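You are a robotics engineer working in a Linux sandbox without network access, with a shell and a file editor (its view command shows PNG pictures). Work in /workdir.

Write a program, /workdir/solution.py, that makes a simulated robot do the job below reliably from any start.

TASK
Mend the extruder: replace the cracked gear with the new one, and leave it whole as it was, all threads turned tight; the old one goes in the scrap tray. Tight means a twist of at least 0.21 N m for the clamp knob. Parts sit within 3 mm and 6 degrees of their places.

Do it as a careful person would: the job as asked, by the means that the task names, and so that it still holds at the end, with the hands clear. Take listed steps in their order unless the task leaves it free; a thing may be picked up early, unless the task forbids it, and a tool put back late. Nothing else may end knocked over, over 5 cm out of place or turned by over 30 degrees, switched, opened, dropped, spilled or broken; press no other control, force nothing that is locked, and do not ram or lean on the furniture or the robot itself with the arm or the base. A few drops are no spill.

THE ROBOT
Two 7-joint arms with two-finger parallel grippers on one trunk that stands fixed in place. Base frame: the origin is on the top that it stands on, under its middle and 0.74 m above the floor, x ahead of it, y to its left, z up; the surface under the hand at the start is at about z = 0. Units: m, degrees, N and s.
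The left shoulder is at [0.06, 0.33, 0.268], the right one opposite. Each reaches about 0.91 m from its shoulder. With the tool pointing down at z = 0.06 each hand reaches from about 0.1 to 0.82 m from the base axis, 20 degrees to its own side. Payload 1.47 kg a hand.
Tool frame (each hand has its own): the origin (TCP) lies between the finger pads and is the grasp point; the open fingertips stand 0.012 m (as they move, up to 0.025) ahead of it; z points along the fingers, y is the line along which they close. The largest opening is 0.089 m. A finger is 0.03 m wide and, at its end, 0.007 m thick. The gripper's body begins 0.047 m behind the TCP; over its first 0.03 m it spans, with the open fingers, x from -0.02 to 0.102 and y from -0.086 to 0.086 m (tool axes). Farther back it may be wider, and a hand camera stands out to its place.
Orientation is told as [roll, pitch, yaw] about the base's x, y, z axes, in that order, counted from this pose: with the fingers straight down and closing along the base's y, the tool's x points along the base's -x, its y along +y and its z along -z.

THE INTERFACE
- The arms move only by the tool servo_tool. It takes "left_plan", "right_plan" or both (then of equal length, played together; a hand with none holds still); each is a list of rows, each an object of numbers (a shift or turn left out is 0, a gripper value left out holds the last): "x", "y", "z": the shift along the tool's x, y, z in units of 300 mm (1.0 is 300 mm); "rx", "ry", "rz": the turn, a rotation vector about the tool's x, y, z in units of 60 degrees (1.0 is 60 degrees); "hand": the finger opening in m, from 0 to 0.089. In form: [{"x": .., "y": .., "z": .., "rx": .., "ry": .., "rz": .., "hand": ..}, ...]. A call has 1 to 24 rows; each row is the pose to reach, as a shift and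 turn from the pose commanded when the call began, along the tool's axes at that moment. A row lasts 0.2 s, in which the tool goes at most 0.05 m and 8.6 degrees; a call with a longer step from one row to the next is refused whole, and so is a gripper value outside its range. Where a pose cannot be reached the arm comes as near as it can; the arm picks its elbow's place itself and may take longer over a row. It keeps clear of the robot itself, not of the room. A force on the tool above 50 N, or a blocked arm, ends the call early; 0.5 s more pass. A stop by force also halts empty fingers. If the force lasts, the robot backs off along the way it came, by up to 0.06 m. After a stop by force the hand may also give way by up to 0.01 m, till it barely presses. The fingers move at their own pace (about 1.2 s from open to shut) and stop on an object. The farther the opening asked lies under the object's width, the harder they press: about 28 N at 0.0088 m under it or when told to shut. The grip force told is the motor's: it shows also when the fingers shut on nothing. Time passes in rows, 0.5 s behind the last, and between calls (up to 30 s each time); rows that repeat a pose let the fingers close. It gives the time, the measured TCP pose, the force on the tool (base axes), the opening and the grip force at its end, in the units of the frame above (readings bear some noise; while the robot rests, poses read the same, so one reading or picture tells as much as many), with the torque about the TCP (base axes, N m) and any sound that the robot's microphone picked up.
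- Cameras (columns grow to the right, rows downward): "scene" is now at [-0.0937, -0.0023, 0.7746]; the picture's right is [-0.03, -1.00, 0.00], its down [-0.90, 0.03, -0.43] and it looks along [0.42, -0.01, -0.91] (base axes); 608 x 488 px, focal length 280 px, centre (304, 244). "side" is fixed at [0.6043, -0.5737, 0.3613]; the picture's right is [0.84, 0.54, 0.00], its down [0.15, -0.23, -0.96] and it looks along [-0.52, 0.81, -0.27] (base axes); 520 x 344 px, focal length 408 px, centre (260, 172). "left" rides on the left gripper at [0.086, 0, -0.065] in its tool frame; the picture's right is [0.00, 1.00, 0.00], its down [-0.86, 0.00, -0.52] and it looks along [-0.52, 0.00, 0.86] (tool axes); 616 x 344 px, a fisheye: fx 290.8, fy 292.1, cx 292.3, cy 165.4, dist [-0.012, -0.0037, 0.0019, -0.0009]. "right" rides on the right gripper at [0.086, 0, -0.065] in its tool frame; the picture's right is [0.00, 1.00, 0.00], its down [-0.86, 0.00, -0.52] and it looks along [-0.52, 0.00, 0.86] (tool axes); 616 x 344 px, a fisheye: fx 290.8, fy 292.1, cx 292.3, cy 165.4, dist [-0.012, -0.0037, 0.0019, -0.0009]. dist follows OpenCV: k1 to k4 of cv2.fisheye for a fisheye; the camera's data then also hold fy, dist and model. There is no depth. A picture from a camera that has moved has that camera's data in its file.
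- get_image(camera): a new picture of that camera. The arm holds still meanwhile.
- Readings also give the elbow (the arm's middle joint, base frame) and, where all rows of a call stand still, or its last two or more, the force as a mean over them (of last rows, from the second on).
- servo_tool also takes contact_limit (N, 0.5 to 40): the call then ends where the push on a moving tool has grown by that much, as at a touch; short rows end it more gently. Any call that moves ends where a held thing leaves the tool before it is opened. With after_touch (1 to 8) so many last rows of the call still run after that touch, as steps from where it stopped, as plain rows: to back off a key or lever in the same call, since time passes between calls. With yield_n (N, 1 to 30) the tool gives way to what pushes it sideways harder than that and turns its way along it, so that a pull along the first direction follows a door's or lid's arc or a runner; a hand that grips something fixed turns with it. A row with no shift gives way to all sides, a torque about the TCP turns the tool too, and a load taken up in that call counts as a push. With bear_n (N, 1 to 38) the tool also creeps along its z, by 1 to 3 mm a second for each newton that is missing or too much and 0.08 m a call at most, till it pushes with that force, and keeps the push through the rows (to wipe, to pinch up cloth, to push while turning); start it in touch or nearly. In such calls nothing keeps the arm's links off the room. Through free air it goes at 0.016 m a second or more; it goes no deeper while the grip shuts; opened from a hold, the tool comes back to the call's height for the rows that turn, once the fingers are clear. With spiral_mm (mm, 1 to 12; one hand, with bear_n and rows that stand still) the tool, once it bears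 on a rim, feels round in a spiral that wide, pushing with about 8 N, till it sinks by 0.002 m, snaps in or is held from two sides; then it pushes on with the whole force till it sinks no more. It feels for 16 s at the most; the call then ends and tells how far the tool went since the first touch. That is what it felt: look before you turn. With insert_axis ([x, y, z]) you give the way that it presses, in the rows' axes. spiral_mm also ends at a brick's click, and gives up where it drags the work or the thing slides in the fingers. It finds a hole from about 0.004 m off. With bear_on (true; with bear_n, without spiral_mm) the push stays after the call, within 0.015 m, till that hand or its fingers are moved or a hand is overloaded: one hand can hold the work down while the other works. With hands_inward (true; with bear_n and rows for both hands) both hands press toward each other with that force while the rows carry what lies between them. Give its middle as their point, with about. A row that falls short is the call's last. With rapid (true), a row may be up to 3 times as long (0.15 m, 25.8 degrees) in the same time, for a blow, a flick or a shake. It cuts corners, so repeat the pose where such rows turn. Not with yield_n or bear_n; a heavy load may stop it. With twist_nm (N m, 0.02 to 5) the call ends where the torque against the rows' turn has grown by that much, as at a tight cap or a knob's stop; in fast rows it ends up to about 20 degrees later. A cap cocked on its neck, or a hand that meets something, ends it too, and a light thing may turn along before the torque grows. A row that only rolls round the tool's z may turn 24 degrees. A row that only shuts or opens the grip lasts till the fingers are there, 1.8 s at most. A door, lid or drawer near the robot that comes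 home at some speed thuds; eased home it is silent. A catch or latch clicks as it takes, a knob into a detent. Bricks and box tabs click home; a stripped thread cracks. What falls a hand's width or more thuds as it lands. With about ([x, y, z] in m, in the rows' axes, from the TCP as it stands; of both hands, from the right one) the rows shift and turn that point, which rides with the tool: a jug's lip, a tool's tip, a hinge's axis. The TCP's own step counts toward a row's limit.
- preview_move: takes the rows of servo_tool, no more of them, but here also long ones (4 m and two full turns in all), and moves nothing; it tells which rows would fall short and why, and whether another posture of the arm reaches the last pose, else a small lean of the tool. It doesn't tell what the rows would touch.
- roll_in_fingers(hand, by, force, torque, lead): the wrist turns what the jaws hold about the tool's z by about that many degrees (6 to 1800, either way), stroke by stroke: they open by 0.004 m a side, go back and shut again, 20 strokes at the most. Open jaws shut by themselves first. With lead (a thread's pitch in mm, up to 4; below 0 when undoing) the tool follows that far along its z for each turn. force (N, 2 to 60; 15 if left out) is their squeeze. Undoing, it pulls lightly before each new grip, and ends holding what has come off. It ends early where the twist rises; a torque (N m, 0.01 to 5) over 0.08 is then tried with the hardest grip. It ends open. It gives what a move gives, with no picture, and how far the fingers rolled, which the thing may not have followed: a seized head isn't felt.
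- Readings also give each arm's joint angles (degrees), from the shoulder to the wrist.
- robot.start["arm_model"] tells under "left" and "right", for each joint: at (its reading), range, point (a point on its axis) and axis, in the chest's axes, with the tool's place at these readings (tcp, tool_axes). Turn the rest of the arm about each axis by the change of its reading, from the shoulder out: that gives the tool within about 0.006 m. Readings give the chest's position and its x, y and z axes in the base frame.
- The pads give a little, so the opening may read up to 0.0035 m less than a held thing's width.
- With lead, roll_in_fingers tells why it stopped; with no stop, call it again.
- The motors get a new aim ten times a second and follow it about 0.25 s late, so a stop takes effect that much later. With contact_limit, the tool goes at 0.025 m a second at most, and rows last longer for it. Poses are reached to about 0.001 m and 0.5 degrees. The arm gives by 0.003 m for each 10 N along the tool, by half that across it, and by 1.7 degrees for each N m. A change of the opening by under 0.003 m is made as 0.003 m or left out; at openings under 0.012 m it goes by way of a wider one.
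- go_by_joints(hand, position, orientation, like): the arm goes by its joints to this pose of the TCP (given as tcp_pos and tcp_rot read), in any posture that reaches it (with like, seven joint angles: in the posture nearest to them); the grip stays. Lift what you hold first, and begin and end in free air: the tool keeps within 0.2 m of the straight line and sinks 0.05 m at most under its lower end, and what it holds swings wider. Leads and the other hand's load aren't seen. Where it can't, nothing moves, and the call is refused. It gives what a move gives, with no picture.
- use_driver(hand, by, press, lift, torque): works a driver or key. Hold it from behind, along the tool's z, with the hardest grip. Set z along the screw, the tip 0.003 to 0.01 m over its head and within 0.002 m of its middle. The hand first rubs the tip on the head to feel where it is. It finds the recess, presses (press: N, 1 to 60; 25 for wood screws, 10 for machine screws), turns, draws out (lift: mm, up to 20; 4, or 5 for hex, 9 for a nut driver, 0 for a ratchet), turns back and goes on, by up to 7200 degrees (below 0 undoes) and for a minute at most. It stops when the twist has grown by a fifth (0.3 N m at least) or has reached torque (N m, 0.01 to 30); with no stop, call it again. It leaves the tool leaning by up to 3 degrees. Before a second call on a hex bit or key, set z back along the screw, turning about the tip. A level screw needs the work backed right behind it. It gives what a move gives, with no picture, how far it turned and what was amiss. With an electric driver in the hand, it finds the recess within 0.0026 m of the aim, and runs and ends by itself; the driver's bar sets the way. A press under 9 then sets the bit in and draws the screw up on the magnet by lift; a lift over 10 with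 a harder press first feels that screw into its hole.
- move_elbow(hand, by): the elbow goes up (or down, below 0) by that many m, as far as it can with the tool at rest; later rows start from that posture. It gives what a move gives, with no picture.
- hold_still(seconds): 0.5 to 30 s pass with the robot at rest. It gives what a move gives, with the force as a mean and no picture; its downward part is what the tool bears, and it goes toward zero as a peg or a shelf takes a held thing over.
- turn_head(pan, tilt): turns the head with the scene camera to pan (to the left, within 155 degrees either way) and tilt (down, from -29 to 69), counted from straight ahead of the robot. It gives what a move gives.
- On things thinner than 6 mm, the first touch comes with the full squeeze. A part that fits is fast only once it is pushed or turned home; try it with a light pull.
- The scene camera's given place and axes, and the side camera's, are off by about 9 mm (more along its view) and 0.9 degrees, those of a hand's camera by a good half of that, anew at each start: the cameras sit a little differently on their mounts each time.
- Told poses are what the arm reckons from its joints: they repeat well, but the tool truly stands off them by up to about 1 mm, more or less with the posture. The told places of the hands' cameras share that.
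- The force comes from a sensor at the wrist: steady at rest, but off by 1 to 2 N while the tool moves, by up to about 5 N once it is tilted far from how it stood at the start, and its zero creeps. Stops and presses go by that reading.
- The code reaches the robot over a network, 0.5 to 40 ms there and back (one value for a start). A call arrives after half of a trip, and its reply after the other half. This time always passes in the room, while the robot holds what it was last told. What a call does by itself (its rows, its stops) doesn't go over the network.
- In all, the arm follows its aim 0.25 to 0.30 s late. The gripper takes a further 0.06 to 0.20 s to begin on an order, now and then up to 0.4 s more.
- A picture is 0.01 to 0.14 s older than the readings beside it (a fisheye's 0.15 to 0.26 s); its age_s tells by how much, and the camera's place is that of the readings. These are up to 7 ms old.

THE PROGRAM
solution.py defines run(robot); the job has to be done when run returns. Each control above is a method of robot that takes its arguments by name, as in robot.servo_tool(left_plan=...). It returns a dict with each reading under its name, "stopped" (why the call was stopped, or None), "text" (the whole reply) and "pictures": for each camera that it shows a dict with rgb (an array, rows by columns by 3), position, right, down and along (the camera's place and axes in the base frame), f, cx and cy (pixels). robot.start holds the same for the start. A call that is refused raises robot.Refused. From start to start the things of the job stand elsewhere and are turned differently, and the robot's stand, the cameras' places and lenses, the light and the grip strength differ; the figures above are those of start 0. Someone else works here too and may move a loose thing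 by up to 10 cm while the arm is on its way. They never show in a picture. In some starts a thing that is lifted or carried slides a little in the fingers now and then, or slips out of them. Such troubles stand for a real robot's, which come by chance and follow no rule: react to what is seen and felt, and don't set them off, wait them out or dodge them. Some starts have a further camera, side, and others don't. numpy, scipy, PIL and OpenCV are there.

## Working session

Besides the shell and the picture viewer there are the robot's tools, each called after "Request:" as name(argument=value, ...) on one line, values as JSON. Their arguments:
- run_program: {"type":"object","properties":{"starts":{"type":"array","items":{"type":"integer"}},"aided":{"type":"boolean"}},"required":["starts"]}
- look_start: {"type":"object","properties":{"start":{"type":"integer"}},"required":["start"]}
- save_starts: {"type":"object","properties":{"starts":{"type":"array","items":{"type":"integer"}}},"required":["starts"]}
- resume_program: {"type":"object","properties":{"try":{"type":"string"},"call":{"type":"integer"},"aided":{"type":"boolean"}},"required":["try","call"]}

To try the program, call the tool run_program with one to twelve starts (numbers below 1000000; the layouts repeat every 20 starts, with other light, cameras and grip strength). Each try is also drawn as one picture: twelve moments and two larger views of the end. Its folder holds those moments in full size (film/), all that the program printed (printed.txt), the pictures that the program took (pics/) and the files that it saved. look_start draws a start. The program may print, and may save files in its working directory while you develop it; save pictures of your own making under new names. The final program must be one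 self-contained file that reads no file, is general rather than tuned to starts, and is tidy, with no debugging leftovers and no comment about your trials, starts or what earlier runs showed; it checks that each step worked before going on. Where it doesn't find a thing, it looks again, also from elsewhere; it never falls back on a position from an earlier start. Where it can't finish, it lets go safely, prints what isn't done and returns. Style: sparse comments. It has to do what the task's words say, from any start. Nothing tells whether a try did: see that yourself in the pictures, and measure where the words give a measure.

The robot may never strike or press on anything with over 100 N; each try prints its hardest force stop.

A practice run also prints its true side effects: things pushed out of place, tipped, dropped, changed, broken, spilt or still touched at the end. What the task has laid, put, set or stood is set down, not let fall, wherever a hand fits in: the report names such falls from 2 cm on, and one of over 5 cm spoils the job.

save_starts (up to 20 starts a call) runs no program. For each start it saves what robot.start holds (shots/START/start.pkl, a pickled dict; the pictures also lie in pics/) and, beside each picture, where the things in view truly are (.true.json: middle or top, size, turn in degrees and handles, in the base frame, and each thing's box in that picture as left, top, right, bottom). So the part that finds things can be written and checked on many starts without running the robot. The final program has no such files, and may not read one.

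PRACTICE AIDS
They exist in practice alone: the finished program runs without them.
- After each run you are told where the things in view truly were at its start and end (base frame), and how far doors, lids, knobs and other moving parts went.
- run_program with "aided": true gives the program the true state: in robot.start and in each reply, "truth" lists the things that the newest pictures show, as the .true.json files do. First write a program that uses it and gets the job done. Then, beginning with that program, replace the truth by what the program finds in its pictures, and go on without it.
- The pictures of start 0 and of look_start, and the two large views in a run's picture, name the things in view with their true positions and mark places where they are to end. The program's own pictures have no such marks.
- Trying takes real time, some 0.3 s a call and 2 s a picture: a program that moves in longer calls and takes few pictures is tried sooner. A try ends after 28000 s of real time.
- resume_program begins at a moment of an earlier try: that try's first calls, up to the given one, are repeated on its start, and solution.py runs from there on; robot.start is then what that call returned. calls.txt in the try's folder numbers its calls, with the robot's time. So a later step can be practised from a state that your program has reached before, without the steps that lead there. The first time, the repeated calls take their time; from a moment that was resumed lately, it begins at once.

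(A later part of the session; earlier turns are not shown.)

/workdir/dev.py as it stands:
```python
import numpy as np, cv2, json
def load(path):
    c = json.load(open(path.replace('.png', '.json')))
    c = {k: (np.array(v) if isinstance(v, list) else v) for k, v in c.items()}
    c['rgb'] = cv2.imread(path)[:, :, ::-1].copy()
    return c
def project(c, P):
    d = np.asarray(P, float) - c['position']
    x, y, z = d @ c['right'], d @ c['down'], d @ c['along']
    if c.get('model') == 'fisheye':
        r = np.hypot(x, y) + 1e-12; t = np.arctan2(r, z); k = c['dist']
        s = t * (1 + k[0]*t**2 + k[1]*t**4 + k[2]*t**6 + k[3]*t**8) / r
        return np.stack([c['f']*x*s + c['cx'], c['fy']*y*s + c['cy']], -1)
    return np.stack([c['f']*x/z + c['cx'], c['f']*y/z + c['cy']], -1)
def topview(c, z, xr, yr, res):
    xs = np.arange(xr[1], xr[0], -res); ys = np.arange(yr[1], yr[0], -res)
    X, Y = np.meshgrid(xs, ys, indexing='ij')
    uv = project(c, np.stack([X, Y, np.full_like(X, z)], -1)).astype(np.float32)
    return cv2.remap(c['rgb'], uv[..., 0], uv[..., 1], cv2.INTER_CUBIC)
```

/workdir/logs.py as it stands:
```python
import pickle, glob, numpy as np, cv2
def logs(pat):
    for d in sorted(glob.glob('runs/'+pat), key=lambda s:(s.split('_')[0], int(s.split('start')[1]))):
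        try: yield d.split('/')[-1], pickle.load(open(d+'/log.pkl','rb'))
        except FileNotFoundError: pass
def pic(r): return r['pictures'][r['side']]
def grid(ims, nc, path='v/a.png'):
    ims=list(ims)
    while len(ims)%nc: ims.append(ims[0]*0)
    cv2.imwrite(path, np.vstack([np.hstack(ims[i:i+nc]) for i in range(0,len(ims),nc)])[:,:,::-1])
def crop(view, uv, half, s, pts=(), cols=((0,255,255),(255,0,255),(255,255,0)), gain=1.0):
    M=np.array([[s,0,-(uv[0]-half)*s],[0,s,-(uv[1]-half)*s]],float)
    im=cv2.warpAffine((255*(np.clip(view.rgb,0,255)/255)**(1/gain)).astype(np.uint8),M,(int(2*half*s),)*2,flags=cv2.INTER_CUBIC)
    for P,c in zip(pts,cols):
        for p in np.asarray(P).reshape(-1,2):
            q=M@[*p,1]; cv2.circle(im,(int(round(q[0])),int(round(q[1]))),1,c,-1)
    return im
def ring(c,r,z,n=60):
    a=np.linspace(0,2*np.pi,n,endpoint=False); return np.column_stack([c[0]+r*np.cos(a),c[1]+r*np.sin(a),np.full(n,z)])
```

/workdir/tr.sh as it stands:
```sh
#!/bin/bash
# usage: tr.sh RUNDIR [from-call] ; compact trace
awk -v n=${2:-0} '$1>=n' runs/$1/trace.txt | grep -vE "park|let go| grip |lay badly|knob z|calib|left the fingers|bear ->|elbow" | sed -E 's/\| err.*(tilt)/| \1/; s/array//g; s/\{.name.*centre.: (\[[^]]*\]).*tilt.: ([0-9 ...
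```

```bash
cd /workdir && ls runs | tail -8; for s in 1 6 9 11; do echo == $s; grep -E "HITCH|STOP|DRAG|UPRIGHT|DROPPED|TIGHT" runs/034_start$s/trace.txt | cut -c1-190 | head -60; done
```

```text
032_start7
033_start0
033_start2
033_start7
034_start1
034_start11
034_start6
034_start9
== 1
113 162.2 DROPPED knob [  7. -30. 145.]
113 162.2 HITCH the knob left the fingers ['<lambda>', 'take_off', 'lay_aside', '_drop', 'check_hold']
148 203.0 DROPPED guard [-61.  -1. 134.]
148 203.0 HITCH the guard left the fingers ['<lambda>', 'take_off', 'lay_aside', '_drop', 'check_hold']
191 255.9 DROPPED cracked gear [ 57.  82. 155.]
191 255.9 HITCH the cracked gear left the fingers ['persist', 'scrap_old_gear', 'into_tray', '_drop', 'check_hold']
220 289.5 HITCH the fingers did not close on the cracked gear ['persist', 'scrap_old_gear', 'pick', 'g', 'grip']
248 316.2 STOP servo_tool stopped in row 1 (left hand): the arm was blocked (forearm on something outside); the commanded pose is now the measured one
248 316.2 HITCH stopped in row 1 (left hand): the arm was blocked (forearm on something outside); the commanded pose is now the measured one ['travel', 'rise', 'move', 'g', 'play']
266 332.3 STOP servo_tool stopped in row 1 (left hand): the arm was blocked (forearm on something outside); the commanded pose is now the measured one
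266 332.3 HITCH stopped in row 1 (left hand): the arm was blocked (forearm on something outside); the commanded pose is now the measured one ['travel', 'rise', 'move', 'g', 'play']
268 334.8 STOP servo_tool stopped in row 1 (left hand): the arm was blocked (forearm on something outside); the commanded pose is now the measured one
268 334.8 HITCH stopped in row 1 (left hand): the arm was blocked (forearm on something outside); the commanded pose is now the measured one ['inspect', 'rise', 'move', 'g', 'play']
300 376.9 STOP servo_tool stopped in row 1 (left hand): the arm was blocked (forearm on something outside); the commanded pose is now the measured one
300 376.9 HITCH stopped in row 1 (left hand): the arm was blocked (forearm on something outside); the commanded pose is now the measured one ['scrap_old_gear', 'into_tray', 'move', 'g', 'pla
324 407.0 STOP servo_tool stopped in row 1 (left hand): the arm was blocked (forearm on something outside); the commanded pose is now the measured one
324 407.0 HITCH stopped in row 1 (left hand): the arm was blocked (forearm on something outside); the commanded pose is now the measured one ['travel', 'rise', 'move', 'g', 'play']
401 502.1 DROPPED new gear [-44.  54. 154.]
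401 502.1 HITCH the new gear left the fingers ['<lambda>', 'put_on', 'onto_stud', '_drop', 'check_hold']
428 540.5 DROPPED new gear [ -6. -26. 158.]
428 540.5 HITCH the new gear left the fingers ['<lambda>', 'put_on', 'onto_stud', '_drop', 'check_hold']
471 605.8 UPRIGHT new gear lean 180 pitch 62 [ 449. -282.   71.] [27.6, 41.7, -18.4, 167.7, 0.4, -89.2, 13.6]
471 605.8 HITCH the new gear lay badly ['run', 'persist', '<lambda>', 'put_on', 'pick']
501 650.2 STOP servo_tool stopped in row 6 (right hand): it sank and bears again, or is held from two sides; the commanded pose is now the measured one
528 698.6 DRAG guard [ 228. -225.    0.] -> [ 212. -283.    0.]
528 698.6 HITCH the guard lay badly ['run', 'persist', '<lambda>', 'put_on', 'pick']
554 733.4 DROPPED guard [-13. -16. 141.]
554 733.4 HITCH the guard left the fingers ['<lambda>', 'put_on', 'onto_stud', '_drop', 'check_hold']
588 772.9 DROPPED guard [-23. -40. 141.]
588 772.9 HITCH the guard left the fingers ['<lambda>', 'put_on', 'onto_stud', '_drop', 'check_hold']
651 866.3 DRAG knob [ 328. -121.   14.] -> [ 388. -121.    0.]
651 866.3 UPRIGHT knob lean 180 pitch 0 [ 388. -122.  189.] [53.1, 18.6, 1.0, 99.9, -0.5, 61.6, 55.1]
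651 866.3 HITCH the knob lay badly ['run', 'persist', 'fasten', 'put_on', 'pick']
685 924.9 UPRIGHT knob lean 180 pitch 62 [ 445. -281.   65.] [57.3, 59.6, -45.0, 167.3, -0.7, -92.0, 42.9]
685 924.9 HITCH the knob lay badly ['run', 'persist', 'fasten', 'put_on', 'pick']
719 981.9 UPRIGHT knob lean 78 pitch 62 [ 445. -282.   65.] [-45.2, 61.6, 46.9, 167.4, 0.6, -92.0, -46.2]
719 981.9 HITCH the knob lay badly ['run', 'persist', 'fasten', 'put_on', 'pick']
745 1013.7 DROPPED knob [-34.  40. 145.]
745 1013.7 HITCH the knob left the fingers ['fasten', 'put_on', 'onto_stud', '_drop', 'check_hold']
796 1083.4 UPRIGHT knob lean 180 pitch 62 [447. -16.  65.] [30.8, 39.8, 11.7, 147.1, 2.2, -68.4, -8.2]
796 1083.4 HITCH the knob lay badly ['run', 'persist', 'fasten', 'put_on', 'pick']
831 1145.0 UPRIGHT knob lean 88 pitch 62 [ 448. -281.   65.] [55.4, 57.5, -43.3, 167.0, -0.2, -91.1, 40.7]
831 1145.0 HITCH the knob lay badly ['run', 'persist', 'fasten', 'put_on', 'pick']
977 1338.0 TIGHT from 143.0 0.13 0.15 0.27 0.28 0.33 0.31 0.36 0.38 0.31 0.26 0.25 0.25 0.24 0.23 0.25 0.30 0.24 0.20 0.21 0.35 0.30 0.27 0.26 0.26 0.34 0.34 0.31 0.33 0.21 0.26 0.26 0.28 0.
== 6
113 161.3 DROPPED knob [-45.  23. 145.]
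113 161.3 HITCH the knob left the fingers ['<lambda>', 'take_off', 'lay_aside', '_drop', 'check_hold']
177 236.6 DROPPED guard [ 20. -28. 133.]
177 236.6 HITCH the guard left the fingers ['<lambda>', 'take_off', 'lay_aside', '_drop', 'check_hold']
221 294.6 DROPPED cracked gear [ 41.  -9. 154.]
221 294.6 HITCH the cracked gear left the fingers ['persist', 'scrap_old_gear', 'into_tray', '_drop', 'check_hold']
258 332.4 HITCH the fingers did not close on the cracked gear ['persist', 'scrap_old_gear', 'pick', 'g', 'grip']
287 365.2 HITCH the fingers did not close on the cracked gear ['persist', 'scrap_old_gear', 'pick', 'g', 'grip']
316 398.1 HITCH the fingers did not close on the cracked gear ['persist', 'scrap_old_gear', 'pick', 'g', 'grip']
345 431.0 HITCH the fingers did not close on the cracked gear ['persist', 'scrap_old_gear', 'pick', 'g', 'grip']
374 464.0 HITCH the fingers did not close on the cracked gear ['persist', 'scrap_old_gear', 'pick', 'g', 'grip']
403 495.3 HITCH the fingers did not close on the cracked gear ['persist', 'scrap_old_gear', 'pick', 'g', 'grip']
432 528.1 HITCH the fingers did not close on the cracked gear ['persist', 'scrap_old_gear', 'pick', 'g', 'grip']
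461 559.8 HITCH the fingers did not close on the cracked gear ['persist', 'scrap_old_gear', 'pick', 'g', 'grip']
490 592.8 HITCH the fingers did not close on the cracked gear ['persist', 'scrap_old_gear', 'pick', 'g', 'grip']
519 628.2 HITCH the fingers did not close on the cracked gear ['persist', 'scrap_old_gear', 'pick', 'g', 'grip']
548 661.1 HITCH the fingers did not close on the cracked gear ['persist', 'scrap_old_gear', 'pick', 'g', 'grip']
== 9
113 160.2 DROPPED knob [  8.  81. 146.]
113 160.2 HITCH the knob left the fingers ['<lambda>', 'take_off', 'lay_aside', '_drop', 'check_hold']
148 204.9 DROPPED guard [  7.  77. 134.]
148 204.9 HITCH the guard left the fingers ['<lambda>', 'take_off', 'lay_aside', '_drop', 'check_hold']
183 248.2 DROPPED cracked gear [ 31.  28. 154.]
183 248.2 HITCH the cracked gear left the fingers ['persist', 'scrap_old_gear', 'into_tray', '_drop', 'check_hold']
219 299.9 DRAG cracked gear [177. -28.   0.] -> [147.  24.   0.]
219 299.9 HITCH the cracked gear lay badly ['run', 'run', 'persist', 'scrap_old_gear', 'pick']
298 389.0 DROPPED new gear [ -8.  56. 154.]
298 389.0 HITCH the new gear left the fingers ['<lambda>', 'put_on', 'onto_stud', '_drop', 'check_hold']
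318 423.8 DRAG new gear [233. -64.  18.] -> [ 233. -124.    0.]
318 423.8 UPRIGHT new gear lean 180 pitch 0 [ 233. -124.  190.] [63.8, 5.1, 5.5, 117.5, -0.5, 57.3, -126.9]
318 423.8 HITCH the new gear lay badly ['run', 'persist', '<lambda>', 'put_on', 'pick']
345 463.6 DRAG new gear [234. -67.   7.] -> [ 234. -127.    0.]
345 463.6 HITCH the new gear lay badly ['run', 'persist', '<lambda>', 'put_on', 'pick']
372 502.8 DRAG new gear [234. -68.   7.] -> [ 234. -128.    0.]
372 502.8 HITCH the new gear lay badly ['run', 'persist', '<lambda>', 'put_on', 'pick']
399 546.3 DRAG new gear [233. -67.   7.] -> [ 233. -127.    0.]
399 546.3 HITCH the new gear lay badly ['run', 'persist', '<lambda>', 'put_on', 'pick']
424 575.1 DROPPED new gear [ 91.  27. 154.]
424 575.1 HITCH the new gear left the fingers ['<lambda>', 'put_on', 'onto_stud', '_drop', 'check_hold']
445 599.4 HITCH go_by_joints was refused: it found no way there; nothing moved ['drag', 'travel', 'swing', '_c', '__call__']
454 608.1 HITCH go_by_joints was refused: it found no way there; nothing moved ['drag', 'travel', 'swing', '_c', '__call__']
463 616.9 HITCH go_by_joints was refused: it found no way there; nothing moved ['drag', 'travel', 'swing', '_c', '__call__']
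472 625.4 HITCH go_by_joints was refused: it found no way there; nothing moved ['drag', 'travel', 'swing', '_c', '__call__']
481 634.2 HITCH go_by_joints was refused: it found no way there; nothing moved ['drag', 'travel', 'swing', '_c', '__call__']
490 642.8 HITCH go_by_joints was refused: it found no way there; nothing moved ['drag', 'travel', 'swing', '_c', '__call__']
== 11
114 163.4 DROPPED knob [ 34. -49. 145.]
114 163.4 HITCH the knob left the fingers ['<lambda>', 'take_off', 'lay_aside', '_drop', 'check_hold']
180 240.4 DROPPED guard [  1.  49. 134.]
180 240.4 HITCH the guard left the fingers ['<lambda>', 'take_off', 'lay_aside', '_drop', 'check_hold']
215 286.2 DROPPED cracked gear [-45.  56. 154.]
215 286.2 HITCH the cracked gear left the fingers ['persist', 'scrap_old_gear', 'into_tray', '_drop', 'check_hold']
302 390.6 DROPPED new gear [ 69.  20. 154.]
302 390.6 HITCH the new gear left the fingers ['<lambda>', 'put_on', 'onto_stud', '_drop', 'check_hold']
349 468.1 UPRIGHT new gear lean 180 pitch 62 [ 450. -116.   73.] [-2.5, 41.9, 31.3, 160.3, 3.8, -79.1, -21.9]
349 468.1 HITCH the new gear lay badly ['run', 'persist', '<lambda>', 'put_on', 'pick']
374 499.9 DROPPED new gear [ 95. -24. 154.]
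374 499.9 HITCH the new gear left the fingers ['<lambda>', 'put_on', 'onto_stud', '_drop', 'check_hold']
408 557.4 UPRIGHT new gear lean 180 pitch 62 [ 449. -116.   69.] [8.1, 40.0, 19.8, 160.1, 0.8, -79.9, -13.6]
408 557.4 HITCH the new gear lay badly ['run', 'persist', '<lambda>', 'put_on', 'pick']
464 642.7 DRAG guard [262.  71.   5.] -> [202.  71.   0.]
464 642.7 HITCH the guard lay badly ['run', 'persist', '<lambda>', 'put_on', 'pick']
483 680.3 DRAG guard [213.  75.   0.] -> [171. 117.   0.]
483 680.3 HITCH the guard lay badly ['run', 'persist', '<lambda>', 'put_on', 'pick']
508 711.2 DROPPED guard [-43.   1. 142.]
508 711.2 HITCH the guard left the fingers ['<lambda>', 'put_on', 'onto_stud', '_drop', 'check_hold']
542 750.0 DROPPED guard [ 73. -33. 142.]
542 750.0 HITCH the guard left the fingers ['<lambda>', 'put_on', 'onto_stud', '_drop', 'check_hold']
562 787.5 DRAG guard [333. 170.   5.] -> [391. 186.   0.]
562 787.5 HITCH the guard lay badly ['run', 'persist', '<lambda>', 'put_on', 'pick']
580 820.1 STOP servo_tool stopped in row 3 (right hand): the force on the tool passed its limit at 50 N (the readings are from after the stop); the commanded pose is now the me
581 821.5 DRAG guard [379. 185.   0.] -> [439. 185.   0.]
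581 821.5 HITCH the guard lay badly ['run', 'persist', '<lambda>', 'put_on', 'pick']
598 839.2 HITCH the guard is no longer where it was ['run', 'persist', '<lambda>', 'put_on', 'pick']
615 860.6 HITCH the guard is no longer where it was ['run', 'persist', '<lambda>', 'put_on', 'pick']
634 897.9 DRAG guard [381. 186.   0.] -> [441. 186.   0.]
634 897.9 HITCH the guard lay badly ['run', 'persist', '<lambda>', 'put_on', 'pick']
702 998.6 UPRIGHT knob lean 176 pitch 62 [ 445. -118.   65.] [25.1, 38.8, 3.1, 160.3, -0.4, -81.0, -2.5]
702 998.6 HITCH the knob lay badly ['run', 'persist', 'fasten', 'put_on', 'pick']
728 1032.4 DROPPED knob [ 43.  83. 145.]
728 1032.4 HITCH the knob left the fingers ['fasten', 'put_on', 'onto_stud', '_drop', 'check_hold']
748 1069.2 DRAG knob [223.  99.   9.] -> [163.  99.   0.]
748 1069.2 UPRIGHT knob lean 79 pitch 0 [172. 103. 190.] [56.6, -1.7, 18.6, 125.2, 0.9, 56.5, -103.6]
748 1069.2 HITCH the knob lay badly ['run', 'persist', 'fasten', 'put_on', 'pick']
781 1126.9 UPRIGHT knob lean 180 pitch 62 [ 446. -118.   65.] [23.7, 39.2, 4.8, 160.0, 0.1, -81.2, -3.1]
781 1126.9 HITCH the knob lay badly ['run', 'persist', 'fasten', 'put_on', 'pick']
815 1181.3 UPRIGHT knob lean 82 pitch 62 [ 446. -118.   65.] [31.9, 38.8, -2.9, 160.1, 0.1, -80.7, 2.0]
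815 1181.3 HITCH the knob lay badly ['run', 'persist', 'fasten', 'put_on', 'pick']
997 1409.5 TIGHT from -178.0 0.20 0.22 0.30 0.34 0.37 0.32 0.31 0.20 0.22 0.22 0.27 0.31 0.24 0.23 0.20 0.22 0.32 0.29 0.30 0.33 0.27 0.32 0.33 0.37 0.30 0.26 0.16 0.15 0.23 0.29 0.34 0.29 0
```

```bash
cd /workdir && ./tr.sh 034_start1 191 | head -30; echo; grep -E " grip " runs/034_start1/trace.txt | sed -n 3,8p | cut -c1-200; echo ==6; awk '$1>=221 && $1<=320' runs/034_start6/trace.txt | cut -c1-220; echo ==9; awk '$1>=424 && $1<=465' runs/034_start9/trace.txt | cut -c1-200; ls runs/034_start1 runs/034_start1/film | head -40
```

```text
191 DROPPED cracked gear [ 57. 82. 155.]
202 inspect left 0.72 cracked gear at [199.1 -95.5 0. ] yaw 4.8 lean 0.0 | tilt 0
210 inspect left 0.97 scrap tray at [280.4 80.2 0. ] yaw 89.9 lean 0.0 | tilt 0
220 HITCH the fingers did not close on the cracked gear ['persist', 'scrap_old_gear', 'pick', 'g', 'grip']
231 inspect left 0.0 ('MISS', 'cracked gear', ([ 0.199, -0.095, -0. ]), ([ 0.135, -0.029, 0.008]), [0.27, -0.132, 0.072] tilt 0
239 inspect left 0.68 cracked gear at [130.4 -25. 0. ] yaw 7.1 lean 0.0 | tilt 0
247 inspect left 0.83 scrap tray at [280.6 79.8 0. ] yaw 89.9 lean 0.0 | tilt 0
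248 STOP servo_tool stopped in row 1 (left hand): the arm was blocked (forearm on something outside); the commanded pose is now the measured
248 HITCH stopped in row 1 (left hand): the arm was blocked (forearm on something outside); the commanded pose is now the measured one ['tra
257 inspect left 0.64 cracked gear at [130.6 -25. 0. ] yaw 7.3 lean 0.0 | tilt 0
265 inspect left 0.92 scrap tray at [280.5 79.6 0. ] yaw 90.0 lean 0.0 | tilt 0
266 STOP servo_tool stopped in row 1 (left hand): the arm was blocked (forearm on something outside); the commanded pose is now the measured
266 HITCH stopped in row 1 (left hand): the arm was blocked (forearm on something outside); the commanded pose is now the measured one ['tra
268 STOP servo_tool stopped in row 1 (left hand): the arm was blocked (forearm on something outside); the commanded pose is now the measured
268 HITCH stopped in row 1 (left hand): the arm was blocked (forearm on something outside); the commanded pose is now the measured one ['ins
276 inspect left 0.68 cracked gear at [130.4 -24.9 0. ] yaw 7.5 lean 0.0 | tilt 0
284 inspect left 0.78 scrap tray at [280.4 79.8 0. ] yaw 89.9 lean 0.0 | tilt 0
300 STOP servo_tool stopped in row 1 (left hand): the arm was blocked (forearm on something outside); the commanded pose is now the measured
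300 HITCH stopped in row 1 (left hand): the arm was blocked (forearm on something outside); the commanded pose is now the measured one ['scr
315 inspect left 0.77 cracked gear at [ 418.9 -198.1 0. ] yaw 7.5 lean 0.0 | tilt 0
323 inspect left 0.78 scrap tray at [280.4 79.8 0. ] yaw 89.8 lean 0.0 | tilt 0
324 STOP servo_tool stopped in row 1 (left hand): the arm was blocked (forearm on something outside); the commanded pose is now the measured
324 HITCH stopped in row 1 (left hand): the arm was blocked (forearm on something outside); the commanded pose is now the measured one ['tra
333 inspect left 0.79 cracked gear at [ 419.3 -198.1 0. ] yaw 7.3 lean 0.0 | tilt 0
341 inspect left 0.79 scrap tray at [280.3 79.8 0. ] yaw 89.9 lean 0.0 | tilt 0
370 inspect left 0.64 cracked gear at [281.1 78.8 3.7] yaw 4.7 lean 0.0 | tilt 0
378 inspect left 1.55 scrap tray at [280.3 79.9 0. ] yaw 90.0 lean 0.0 | tilt 0
386 inspect left 0.92 new gear at [ 277.4 -290.7 0. ] yaw 6.5 lean 0.0 | tilt 0
401 DROPPED new gear [-44. 54. 154.]
412 inspect left 0.63 new gear at [ 190. -165.4 2.7] yaw -2.8 lean 0.0 | tilt 0

295 371.7 grip 0.0227 27.8 [-0.1 -0.2 36.2] yaw 171 0.86 cracked gear at [130.2 -25.3   0. ] yaw 7.2 lean 0.0 | err [-139.8  106.7  -60.6] yaw -0.8 tilt 0
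351 439.0 grip 0.0227 27.9 [-0.2 -0.2 37. ] yaw 114 0.89 cracked gear at [ 419.  -197.6   -0.1] yaw 7.4 lean 0.0 | err [149.  -65.6 -60.7] yaw -0.6 tilt 0
396 494.9 grip 0.0227 27.7 [-0.2  0.  35.8] yaw 119 1.14 new gear at [ 277.4 -290.4   -0.1] yaw 6.5 lean 0.0 | err [ 0.4  0.6 -0.7] yaw -0.5 tilt 0
423 534.8 grip 0.0227 28.1 [-1.2 -1.4 40. ] yaw 155 0.63 new gear at [ 189.2 -165.1    2.7] yaw -3.1 lean 0.0 | err [-87.8 125.9   2.1] yaw 4.9 tilt 0
456 576.2 grip 0.0508 27.1 [-0.3  0.  25.9] yaw -167 1.03 new gear at [ 414.9 -182.     0. ] yaw 0.0 lean 0.0 | err [ 0.9  0.  -0.6] yaw -4.0 tilt 180
466 595.6 grip 0.0512 28.0 [12.4 -0.2 28.3] yaw -173 1.03 new gear at [ 440.1 -282.1    0. ] yaw 0.0 lean 0.0 | err [  26.1 -100.1   -0.6] yaw -4.0 tilt 180
==6
221 294.6 DROPPED cracked gear [ 41.  -9. 154.]
221 294.6 HITCH the cracked gear left the fingers ['persist', 'scrap_old_gear', 'into_tray', '_drop', 'check_hold']
232 305.1 inspect right 0.05 ('MISS', 'cracked gear', array([ 0.228, -0.042,  0.   ]), array([ 0.30653327, -0.09692908,  0.02138983]), {'name': 'cracked gear', 'centre': [0.22, -0.082, 0.072], 'size': [0.051, 0.051, 0.02
240 312.4 inspect right 0.8 cracked gear at [306.9 -96.6  23.6] yaw -5.5 lean 0.0 | err [ 86.9 -14.6 -37. ] yaw 1.5 tilt 0
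248 319.6 inspect right 1.5 scrap tray at [229.6 128.7   0. ] yaw 89.8 lean 0.0 | err [-0.4 -1.3 -0. ] yaw 179.8 tilt 0
258 332.4 HITCH the fingers did not close on the cracked gear ['persist', 'scrap_old_gear', 'pick', 'g', 'grip']
269 343.7 inspect right 0.83 cracked gear at [306.9 -96.8  23.3] yaw -5.4 lean 0.0 | err [ 86.9 -14.8 -37.3] yaw 1.6 tilt 0
277 351.1 inspect right 1.29 scrap tray at [230.  129.4   0. ] yaw 89.8 lean 0.0 | err [ 0.  -0.6 -0. ] yaw 179.8 tilt 0
287 365.2 HITCH the fingers did not close on the cracked gear ['persist', 'scrap_old_gear', 'pick', 'g', 'grip']
298 376.9 inspect right 0.83 cracked gear at [306.8 -96.5  23.3] yaw -5.5 lean 0.0 | err [ 86.8 -14.5 -37.3] yaw 1.5 tilt 0
306 385.4 inspect right 0.77 scrap tray at [229.7 129.2   0. ] yaw 89.8 lean 0.0 | err [-0.3 -0.8  0. ] yaw 179.8 tilt 0
316 398.1 HITCH the fingers did not close on the cracked gear ['persist', 'scrap_old_gear', 'pick', 'g', 'grip']
==9
424 575.1 DROPPED new gear [ 91.  27. 154.]
424 575.1 HITCH the new gear left the fingers ['<lambda>', 'put_on', 'onto_stud', '_drop', 'check_hold']
435 586.6 inspect left 0.0 ('MISS', 'new gear', array([0.294, 0.06 , 0.   ]), array([0.12898391, 0.22878162, 0.01150872]), {'name': 'new gear', 'centre': [0.127, 0.227, 0.012], 'size': [0.051, 0.051, 
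437 590.5 park left [93.2, -0.6, -92.4, 58.3, -0.6, 121.5, -89.4]
444 597.8 inspect right 0.63 new gear at [127.1 228.8  23.1] yaw 5.5 lean 180.0 | err [ 0.1  1.8 -0.3] yaw -0.5 tilt 180
445 599.4 HITCH go_by_joints was refused: it found no way there; nothing moved ['drag', 'travel', 'swing', '_c', '__call__']
453 606.6 inspect right sil0.49 new gear at [127.3 228.8  22.7] yaw 5.4 lean 179.1 | err [ 0.4  1.9 -0.7] yaw -0.6 tilt 180
454 608.1 HITCH go_by_joints was refused: it found no way there; nothing moved ['drag', 'travel', 'swing', '_c', '__call__']
462 615.3 inspect right sil0.45 new gear at [127.4 228.9  22.4] yaw 5.4 lean 179.1 | err [ 0.5  2.  -1. ] yaw -0.6 tilt 180
463 616.9 HITCH go_by_joints was refused: it found no way there; nothing moved ['drag', 'travel', 'swing', '_c', '__call__']
runs/034_start1:
calls.txt
film
film.png
log.pkl
pics
printed.txt
solution.py
trace.txt

runs/034_start1/film:
00_0s.png
01_50s.png
02_86s.png
03_140s.png
04_221s.png
05_304s.png
06_469s.png
07_617s.png
08_765s.png
09_945s.png
10_1107s.png
11_1349s.png
```

```bash
cd /workdir && sed -n 240,270p runs/034_start1/calls.txt | cut -c1-260; echo; sed -n 438,447p runs/034_start9/calls.txt | cut -c1-300
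```

```text
240 309.5 s servo_tool
241 310.7 s go_by_joints
242 311.4 s servo_tool
243 312.4 s hold_still
244 312.4 s get_image
245 314.0 s servo_tool
246 315.0 s hold_still
247 315.1 s get_image
248 316.2 s servo_tool
249 317.7 s hold_still
250 318.4 s servo_tool
251 319.4 s go_by_joints
252 320.2 s servo_tool
253 321.2 s hold_still
254 321.2 s get_image
255 322.8 s servo_tool
256 323.8 s hold_still
257 323.8 s get_image
258 325.4 s servo_tool
259 326.6 s go_by_joints
260 327.4 s servo_tool
261 328.4 s hold_still
262 328.4 s get_image
263 330.0 s servo_tool
264 331.0 s hold_still
265 331.0 s get_image
266 332.3 s servo_tool
267 333.8 s hold_still
268 334.8 s servo_tool
269 336.3 s hold_still
270 337.4 s go_by_joints

438 593.4 s go_by_joints
439 594.1 s servo_tool
440 595.2 s hold_still
441 595.2 s get_image
442 596.8 s servo_tool
443 597.8 s hold_still
444 597.8 s get_image
445 599.4 s servo_tool
446 600.9 s hold_still
447 601.9 s go_by_joints
```

View /workdir/runs/034_start1/film.png

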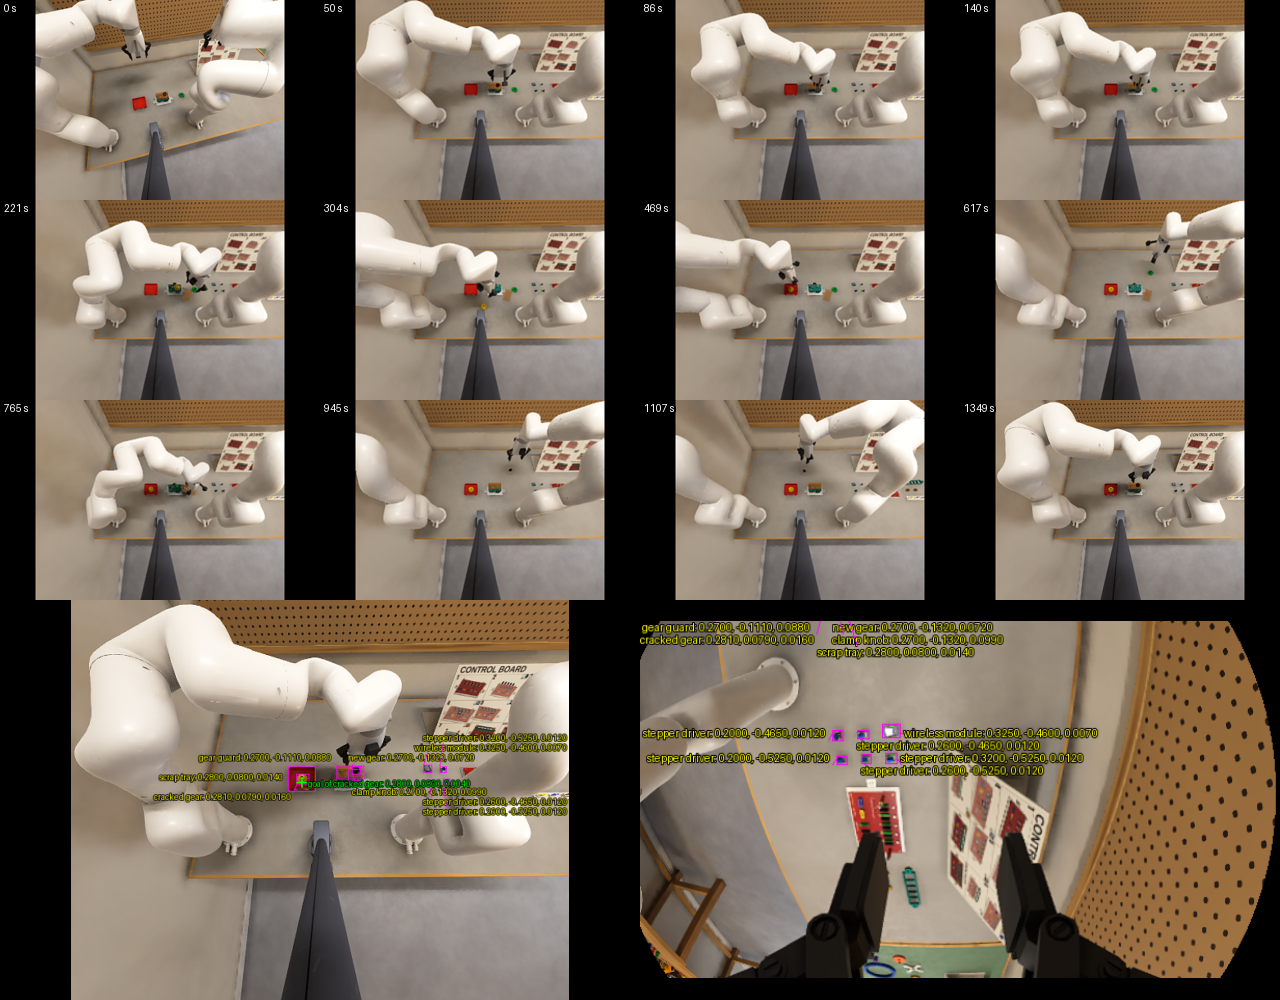

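```bash
cd /workdir && cat > t.py <<'E'
from logs import *
for n,L in logs('034_start1'):
    for e in L:
        if 200<=e['call']<=345 and e['read']:
            r=e['read']; k=[x for x in r if 'joint' in x]
            if not k: continue
            s=k[0].split('_')[0]
            print(e['call'], s, r[s+'_tcp_pos'], r[s+'_tcp_rot'], r[k[0]], r[s+'_elbow'])
E
python3 t.py; grep -l "forearm on" runs/*/trace.txt; grep -h "elbow out" runs/02[5-9]*/trace.txt runs/03*/trace.txt | cut -c1-80
```

```text
202 left [0.1893, -0.0747, 0.1601] [0.0, 0.0, -23.6] [65.8, -3.5, 6.4, 132.7, 0.5, 50.7, -131.7] [0.0689, 0.296, 0.564]
207 left [0.2943, 0.0813, 0.1601] [-0.1, 0.1, -6.8] [47.1, -19.7, -0.4, 148.6, 0.0, 51.1, -140.0] [0.0271, 0.367, 0.5621]
210 left [0.2946, 0.081, 0.1598] [0.0, 0.1, 83.1] [33.5, -20.2, 13.0, 148.6, 5.8, 51.2, -54.9] [0.0089, 0.349, 0.5609]
217 left [0.1992, -0.0955, 0.0759] [0.0, 0.1, -2.0] [69.1, 9.9, 2.7, 132.7, -0.7, 37.5, -109.7] [0.0939, 0.234, 0.548]
228 left [0.1995, -0.0956, 0.16] [-0.2, 0.0, -21.0] [66.2, 0.6, 5.6, 128.2, 0.0, 51.1, -129.2] [0.0779, 0.278, 0.561]
231 left [0.1992, -0.0955, 0.16] [-0.2, 0.0, 68.9] [64.6, 0.6, 7.4, 128.1, -0.3, 51.2, -38.9] [0.0779, 0.277, 0.5601]
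236 left [0.182, -0.0303, 0.16] [0.0, 0.0, 134.4] [66.7, -11.9, 4.5, 141.5, 1.2, 50.3, 24.7] [0.0529, 0.337, 0.5659]
239 left [0.1823, -0.0301, 0.1592] [0.1, 0.0, -135.5] [58.8, -12.2, 12.2, 141.6, 3.3, 50.2, 113.1] [0.0451, 0.3339, 0.565]
244 left [0.2802, 0.0802, 0.1601] [0.1, 0.1, -106.9] [44.6, -21.7, 4.0, 150.2, 1.8, 51.4, 120.3] [0.015, 0.369, 0.56]
247 left [0.2803, 0.0803, 0.1598] [0.0, 0.2, 163.4] [58.7, -22.0, -9.9, 150.3, -4.8, 51.4, 35.9] [0.0359, 0.387, 0.5591]
254 left [0.1831, -0.025, 0.16] [0.1, -0.1, 132.8] [72.6, -12.7, -1.7, 142.3, -0.4, 50.5, 24.0] [0.058, 0.3429, 0.5652]
257 left [0.1828, -0.0251, 0.16] [0.2, -0.2, -137.3] [60.3, -13.1, 10.3, 142.5, 3.2, 50.2, 111.1] [0.0439, 0.3392, 0.5649]
262 left [0.2805, 0.0802, 0.1607] [0.0, -0.1, -111.1] [48.7, -21.6, -0.2, 150.1, 0.0, 51.5, 117.5] [0.021, 0.3748, 0.56]
265 left [0.2807, 0.0798, 0.1598] [-0.1, 0.0, 158.7] [62.7, -22.0, -13.8, 150.0, -6.7, 51.7, 32.8] [0.0431, 0.3911, 0.559]
273 left [0.183, -0.0248, 0.1598] [0.1, -0.1, 128.2] [70.1, -12.7, 0.7, 142.4, 0.3, 50.5, 18.9] [0.055, 0.342, 0.5652]
276 left [0.1831, -0.0252, 0.1595] [-0.1, -0.1, -142.0] [58.0, -13.0, 12.6, 142.3, 3.8, 50.5, 105.8] [0.0419, 0.3369, 0.5649]
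281 left [0.2806, 0.0794, 0.1603] [0.0, -0.2, -101.1] [44.6, -21.6, 3.9, 150.1, 2.0, 51.4, 125.9] [0.0148, 0.3692, 0.5599]
284 left [0.2803, 0.0792, 0.1599] [-0.1, -0.1, 169.0] [58.8, -21.6, -10.0, 149.9, -4.7, 51.6, 41.5] [0.0371, 0.386, 0.559]
292 left [0.1306, -0.0249, 0.0765] [0.1, -0.3, 171.5] [74.6, -4.3, 4.1, 150.3, 1.0, 34.0, 69.4] [0.0638, 0.2999, 0.5639]
312 left [0.4185, -0.1975, 0.1603] [0.0, 0.0, 131.7] [56.3, 36.6, -0.7, 76.9, 0.4, 66.5, 7.3] [0.181, 0.15, 0.4719]
315 left [0.4186, -0.1975, 0.1607] [-0.1, 0.2, -138.5] [66.4, 37.6, -15.1, 76.3, 9.7, 67.5, 92.0] [0.1598, 0.135, 0.469]
320 left [0.2804, 0.08, 0.1608] [0.2, -0.1, -101.9] [46.5, -21.8, 2.0, 150.2, 1.0, 51.4, 125.9] [0.017, 0.3721, 0.56]
323 left [0.2808, 0.0799, 0.1604] [0.1, 0.0, 168.4] [60.7, -22.0, -11.9, 150.0, -5.6, 51.6, 41.5] [0.039, 0.3901, 0.559]
330 left [0.4191, -0.1982, 0.1603] [0.0, -0.1, -152.5] [56.2, 36.7, -0.6, 76.6, 0.5, 66.7, 83.0] [0.181, 0.15, 0.4721]
333 left [0.4193, -0.1985, 0.1601] [-0.2, 0.0, 117.5] [45.2, 37.7, 15.4, 76.4, -10.3, 67.2, -1.1] [0.2049, 0.1649, 0.4691]
338 left [0.2808, 0.08, 0.1607] [0.0, 0.1, 174.2] [46.5, -21.6, 2.1, 150.0, 0.9, 51.5, 42.1] [0.018, 0.3721, 0.5599]
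341 left [0.2808, 0.0798, 0.1607] [0.1, -0.1, -95.8] [32.5, -22.4, 15.8, 150.0, 7.6, 51.8, 126.6] [-0.003, 0.3528, 0.5579]
runs/021_start2/trace.txt
runs/021_start6/trace.txt
runs/034_start1/trace.txt
390 558.8 elbow out 0.378 0.3401 back 0.0281
392 566.6 elbow out 0.4111 0.3512 back -0.0659
473 717.6 elbow out 0.393 0.3571 back -0.016
397 587.1 elbow out 0.3311 0.3701 back 0.0039
436 689.7 elbow out 0.342 0.3961 back 0.0041
401 575.2 elbow out 0.36 0.4009 back -0.051
413 589.8 elbow out 0.34 0.3761 back -0.0099
399 586.1 elbow out 0.359 0.4021 back -0.0378
408 641.7 elbow out 0.3451 0.4291 back -0.1001
408 600.7 elbow out 0.3678 0.388 back -0.071
491 699.8 elbow out 0.3431 0.422 back -0.0439
568 820.1 elbow out 0.362 0.3921 back -0.018
598 841.5 elbow out 0.414 0.357 back -0.0181
569 805.9 elbow out 0.331 0.408 back 0.0029
625 864.7 elbow out 0.339 0.4149 back -0.026
145 200.6 elbow out 0.3351 0.333 back 0.0999
341 486.0 elbow out 0.377 0.3378 back 0.0308
611 820.6 elbow out 0.3378 0.4169 back 0.0129
397 590.0 elbow out 0.4769 0.333 back -0.0941
409 679.6 elbow out 0.392 0.358 back -0.015
412 698.6 elbow out 0.34 0.4139 back -0.021
397 590.9 elbow out 0.4031 0.3331 back -0.0689
418 714.5 elbow out 0.3769 0.3429 back 0.0161
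398 588.8 elbow out 0.3361 0.343 back 0.0151
243 345.5 elbow out 0.3649 0.3392 back 0.0301
297 419.4 elbow out 0.5051 0.39 back -0.0391
222 284.4 elbow out 0.3429 0.388 back -0.058
585 809.6 elbow out 0.364 0.483 back -0.014
733 1111.8 elbow out 0.3429 0.39 back -0.0398
671 1018.5 elbow out 0.3429 0.435 back -0.0581
988 1348.8 elbow out 0.4001 0.4991 back -0.1229
1008 1421.0 elbow out 0.3799 0.4609 back -0.0171
551 665.0 elbow out 0.3331 0.454 back -0.1241
491 644.4 elbow out 0.4351 0.3391 back -0.0489
```

```bash
cd /workdir && cat walls.py; for d in runs/02[4-9]* runs/03*; do echo -n "$d "; grep -h "elbow out" $d/trace.txt 2>/dev/null | cut -c10-80; done; python3 - <<'E'
import pickle,json,glob
for s in range(20):
    T={}
    for f in glob.glob(f'shots/{s}/pics/*.true.json'):
        d=json.load(open(f)); 
        for o in (d if isinstance(d,list) else d.get('things',d.get('truth',[]))): T[o['name']]=o
    st=pickle.load(open(f'shots/{s}/start.pkl','rb'))
    g=lambda n: T[n].get('centre',T[n].get('middle'))[:2] if n in T else None
    print(s,g('clamp knob'),g('scrap tray'),g('new gear'),st['left_elbow'],st['right_elbow'])
E
```

```text
import json,glob,numpy as np
from dev import *
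ims=[]
for s in range(20):
    t=json.load(open(glob.glob(f'shots/{s}/pics/*scene*.true.json')[0]))
    t=t if isinstance(t,list) else t.get('things',t)
    d={o['name']:o.get('centre') for o in t}
    k,g,tr=d.get('clamp knob'),d.get('new gear'),d.get('scrap tray')
    r=lambda p,sg: round(float(np.hypot(p[0]-0.06,p[1]-0.33*sg)),3) if p else None
    print(s,k,g,tr,'L',r(k,1),r(g,1),r(tr,1),'R',r(k,-1),r(g,-1),r(tr,-1))
runs/024_start4 runs/025_start0  elbow out 0.378 0.3401 back 0.0281
runs/025_start13  elbow out 0.4111 0.3512 back -0.0659
runs/025_start14  elbow out 0.393 0.3571 back -0.016
runs/025_start15  elbow out 0.3311 0.3701 back 0.0039
runs/025_start16  elbow out 0.342 0.3961 back 0.0041
runs/025_start17  elbow out 0.36 0.4009 back -0.051
runs/025_start18  elbow out 0.34 0.3761 back -0.0099
runs/025_start2  elbow out 0.359 0.4021 back -0.0378
runs/025_start6  elbow out 0.3451 0.4291 back -0.1001
runs/025_start7  elbow out 0.3678 0.388 back -0.071
runs/026_start10  elbow out 0.3431 0.422 back -0.0439
runs/026_start11  elbow out 0.362 0.3921 back -0.018
runs/026_start14  elbow out 0.414 0.357 back -0.0181
runs/026_start15  elbow out 0.331 0.408 back 0.0029
runs/026_start18  elbow out 0.339 0.4149 back -0.026
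runs/026_start4  elbow out 0.3351 0.333 back 0.0999
runs/026_start5  elbow out 0.377 0.3378 back 0.0308
runs/026_start8  elbow out 0.3378 0.4169 back 0.0129
runs/027_start12  elbow out 0.4769 0.333 back -0.0941
runs/027_start14  elbow out 0.392 0.358 back -0.015
runs/027_start18  elbow out 0.34 0.4139 back -0.021
runs/027_start4  elbow out 0.4031 0.3331 back -0.0689
runs/027_start5  elbow out 0.3769 0.3429 back 0.0161
runs/027_start8  elbow out 0.3361 0.343 back 0.0151
runs/028_start18 runs/029_start18 runs/030_start4 runs/031_start0 runs/032_start0  elbow out 0.3649 0.3392 back 0.0301
runs/032_start2  elbow out 0.5051 0.39 back -0.0391
runs/032_start7  elbow out 0.3429 0.388 back -0.058
runs/033_start0  elbow out 0.364 0.483 back -0.014
runs/033_start2 8 elbow out 0.3429 0.39 back -0.0398
runs/033_start7 5 elbow out 0.3429 0.435 back -0.0581
runs/034_start1 8 elbow out 0.4001 0.4991 back -0.1229
runs/034_start11 .0 elbow out 0.3799 0.4609 back -0.0171
runs/034_start6  elbow out 0.3331 0.454 back -0.1241
runs/034_start9  elbow out 0.4351 0.3391 back -0.0489
0 [0.27, 0.018] [0.28, 0.23] [0.21, -0.185] [0.0032, 0.429, 0.543] [0.038, -0.4188, 0.5511]
1 [0.27, -0.132] [0.28, 0.08] [0.277, -0.291] [0.1392, 0.2769, 0.5501] [0.0419, -0.229, 0.5468]
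2 [0.22, -0.032] [0.23, 0.18] [0.176, -0.201] [0.024, 0.381, 0.5591] [0.0281, -0.434, 0.545]
3 [0.27, -0.082] [0.28, 0.13] [0.133, -0.007] [0.0399, 0.371, 0.5621] [0.07, -0.4418, 0.5441]
4 [0.32, 0.068] [0.33, 0.28] [0.389, -0.047] [0.0279, 0.491, 0.516] [0.1131, -0.3021, 0.5599]
5 [0.27, 0.018] [0.28, 0.23] [0.263, -0.199] [0.0311, 0.425, 0.549] [0.036, -0.4139, 0.5529]
6 [0.22, -0.082] [0.23, 0.13] [0.252, -0.201] [0.0691, 0.316, 0.5651] [0.0449, -0.524, 0.4929]
7 [0.32, -0.132] [0.33, 0.08] [0.439, 0.0] [0.043, 0.342, 0.5649] [0.0449, -0.507, 0.5072]
8 [0.32, 0.018] [0.33, 0.23] [0.424, -0.035] [0.079, 0.489, 0.5191] [0.0429, -0.3621, 0.5629]
9 [0.32, -0.032] [0.33, 0.18] [0.179, -0.073] [0.0342, 0.4299, 0.5469] [0.0431, -0.3871, 0.5601]
10 [0.27, -0.082] [0.28, 0.13] [0.4, -0.147] [0.0409, 0.3688, 0.563] [-0.004, -0.4901, 0.5101]
11 [0.32, 0.068] [0.33, 0.28] [0.318, -0.102] [-0.0082, 0.481, 0.5151] [0.1149, -0.293, 0.5581]
12 [0.23, 0.082] [0.22, -0.13] [0.383, -0.005] [0.0148, 0.383, 0.5572] [0.0328, -0.4129, 0.5532]
13 [0.32, 0.068] [0.33, 0.28] [0.195, 0.026] [0.0549, 0.5689, 0.446] [0.14, -0.271, 0.5492]
14 [0.32, -0.082] [0.33, 0.13] [0.267, -0.219] [0.0431, 0.3662, 0.5631] [0.1011, -0.496, 0.5121]
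15 [0.27, -0.032] [0.28, 0.18] [0.39, 0.06] [0.067, 0.42, 0.5522] [0.05, -0.349, 0.5649]
16 [0.32, -0.082] [0.33, 0.13] [0.121, 0.026] [0.0489, 0.3561, 0.564] [0.0421, -0.4171, 0.5519]
17 [0.22, -0.032] [0.23, 0.18] [0.221, -0.234] [0.0381, 0.366, 0.563] [0.0069, -0.464, 0.5281]
18 [0.32, -0.082] [0.33, 0.13] [0.391, -0.209] [0.0429, 0.3451, 0.5652] [0.022, -0.4499, 0.538]
19 [0.27, 0.018] [0.28, 0.23] [0.329, -0.084] [0.0259, 0.4731, 0.527] [0.046, -0.373, 0.562]
```

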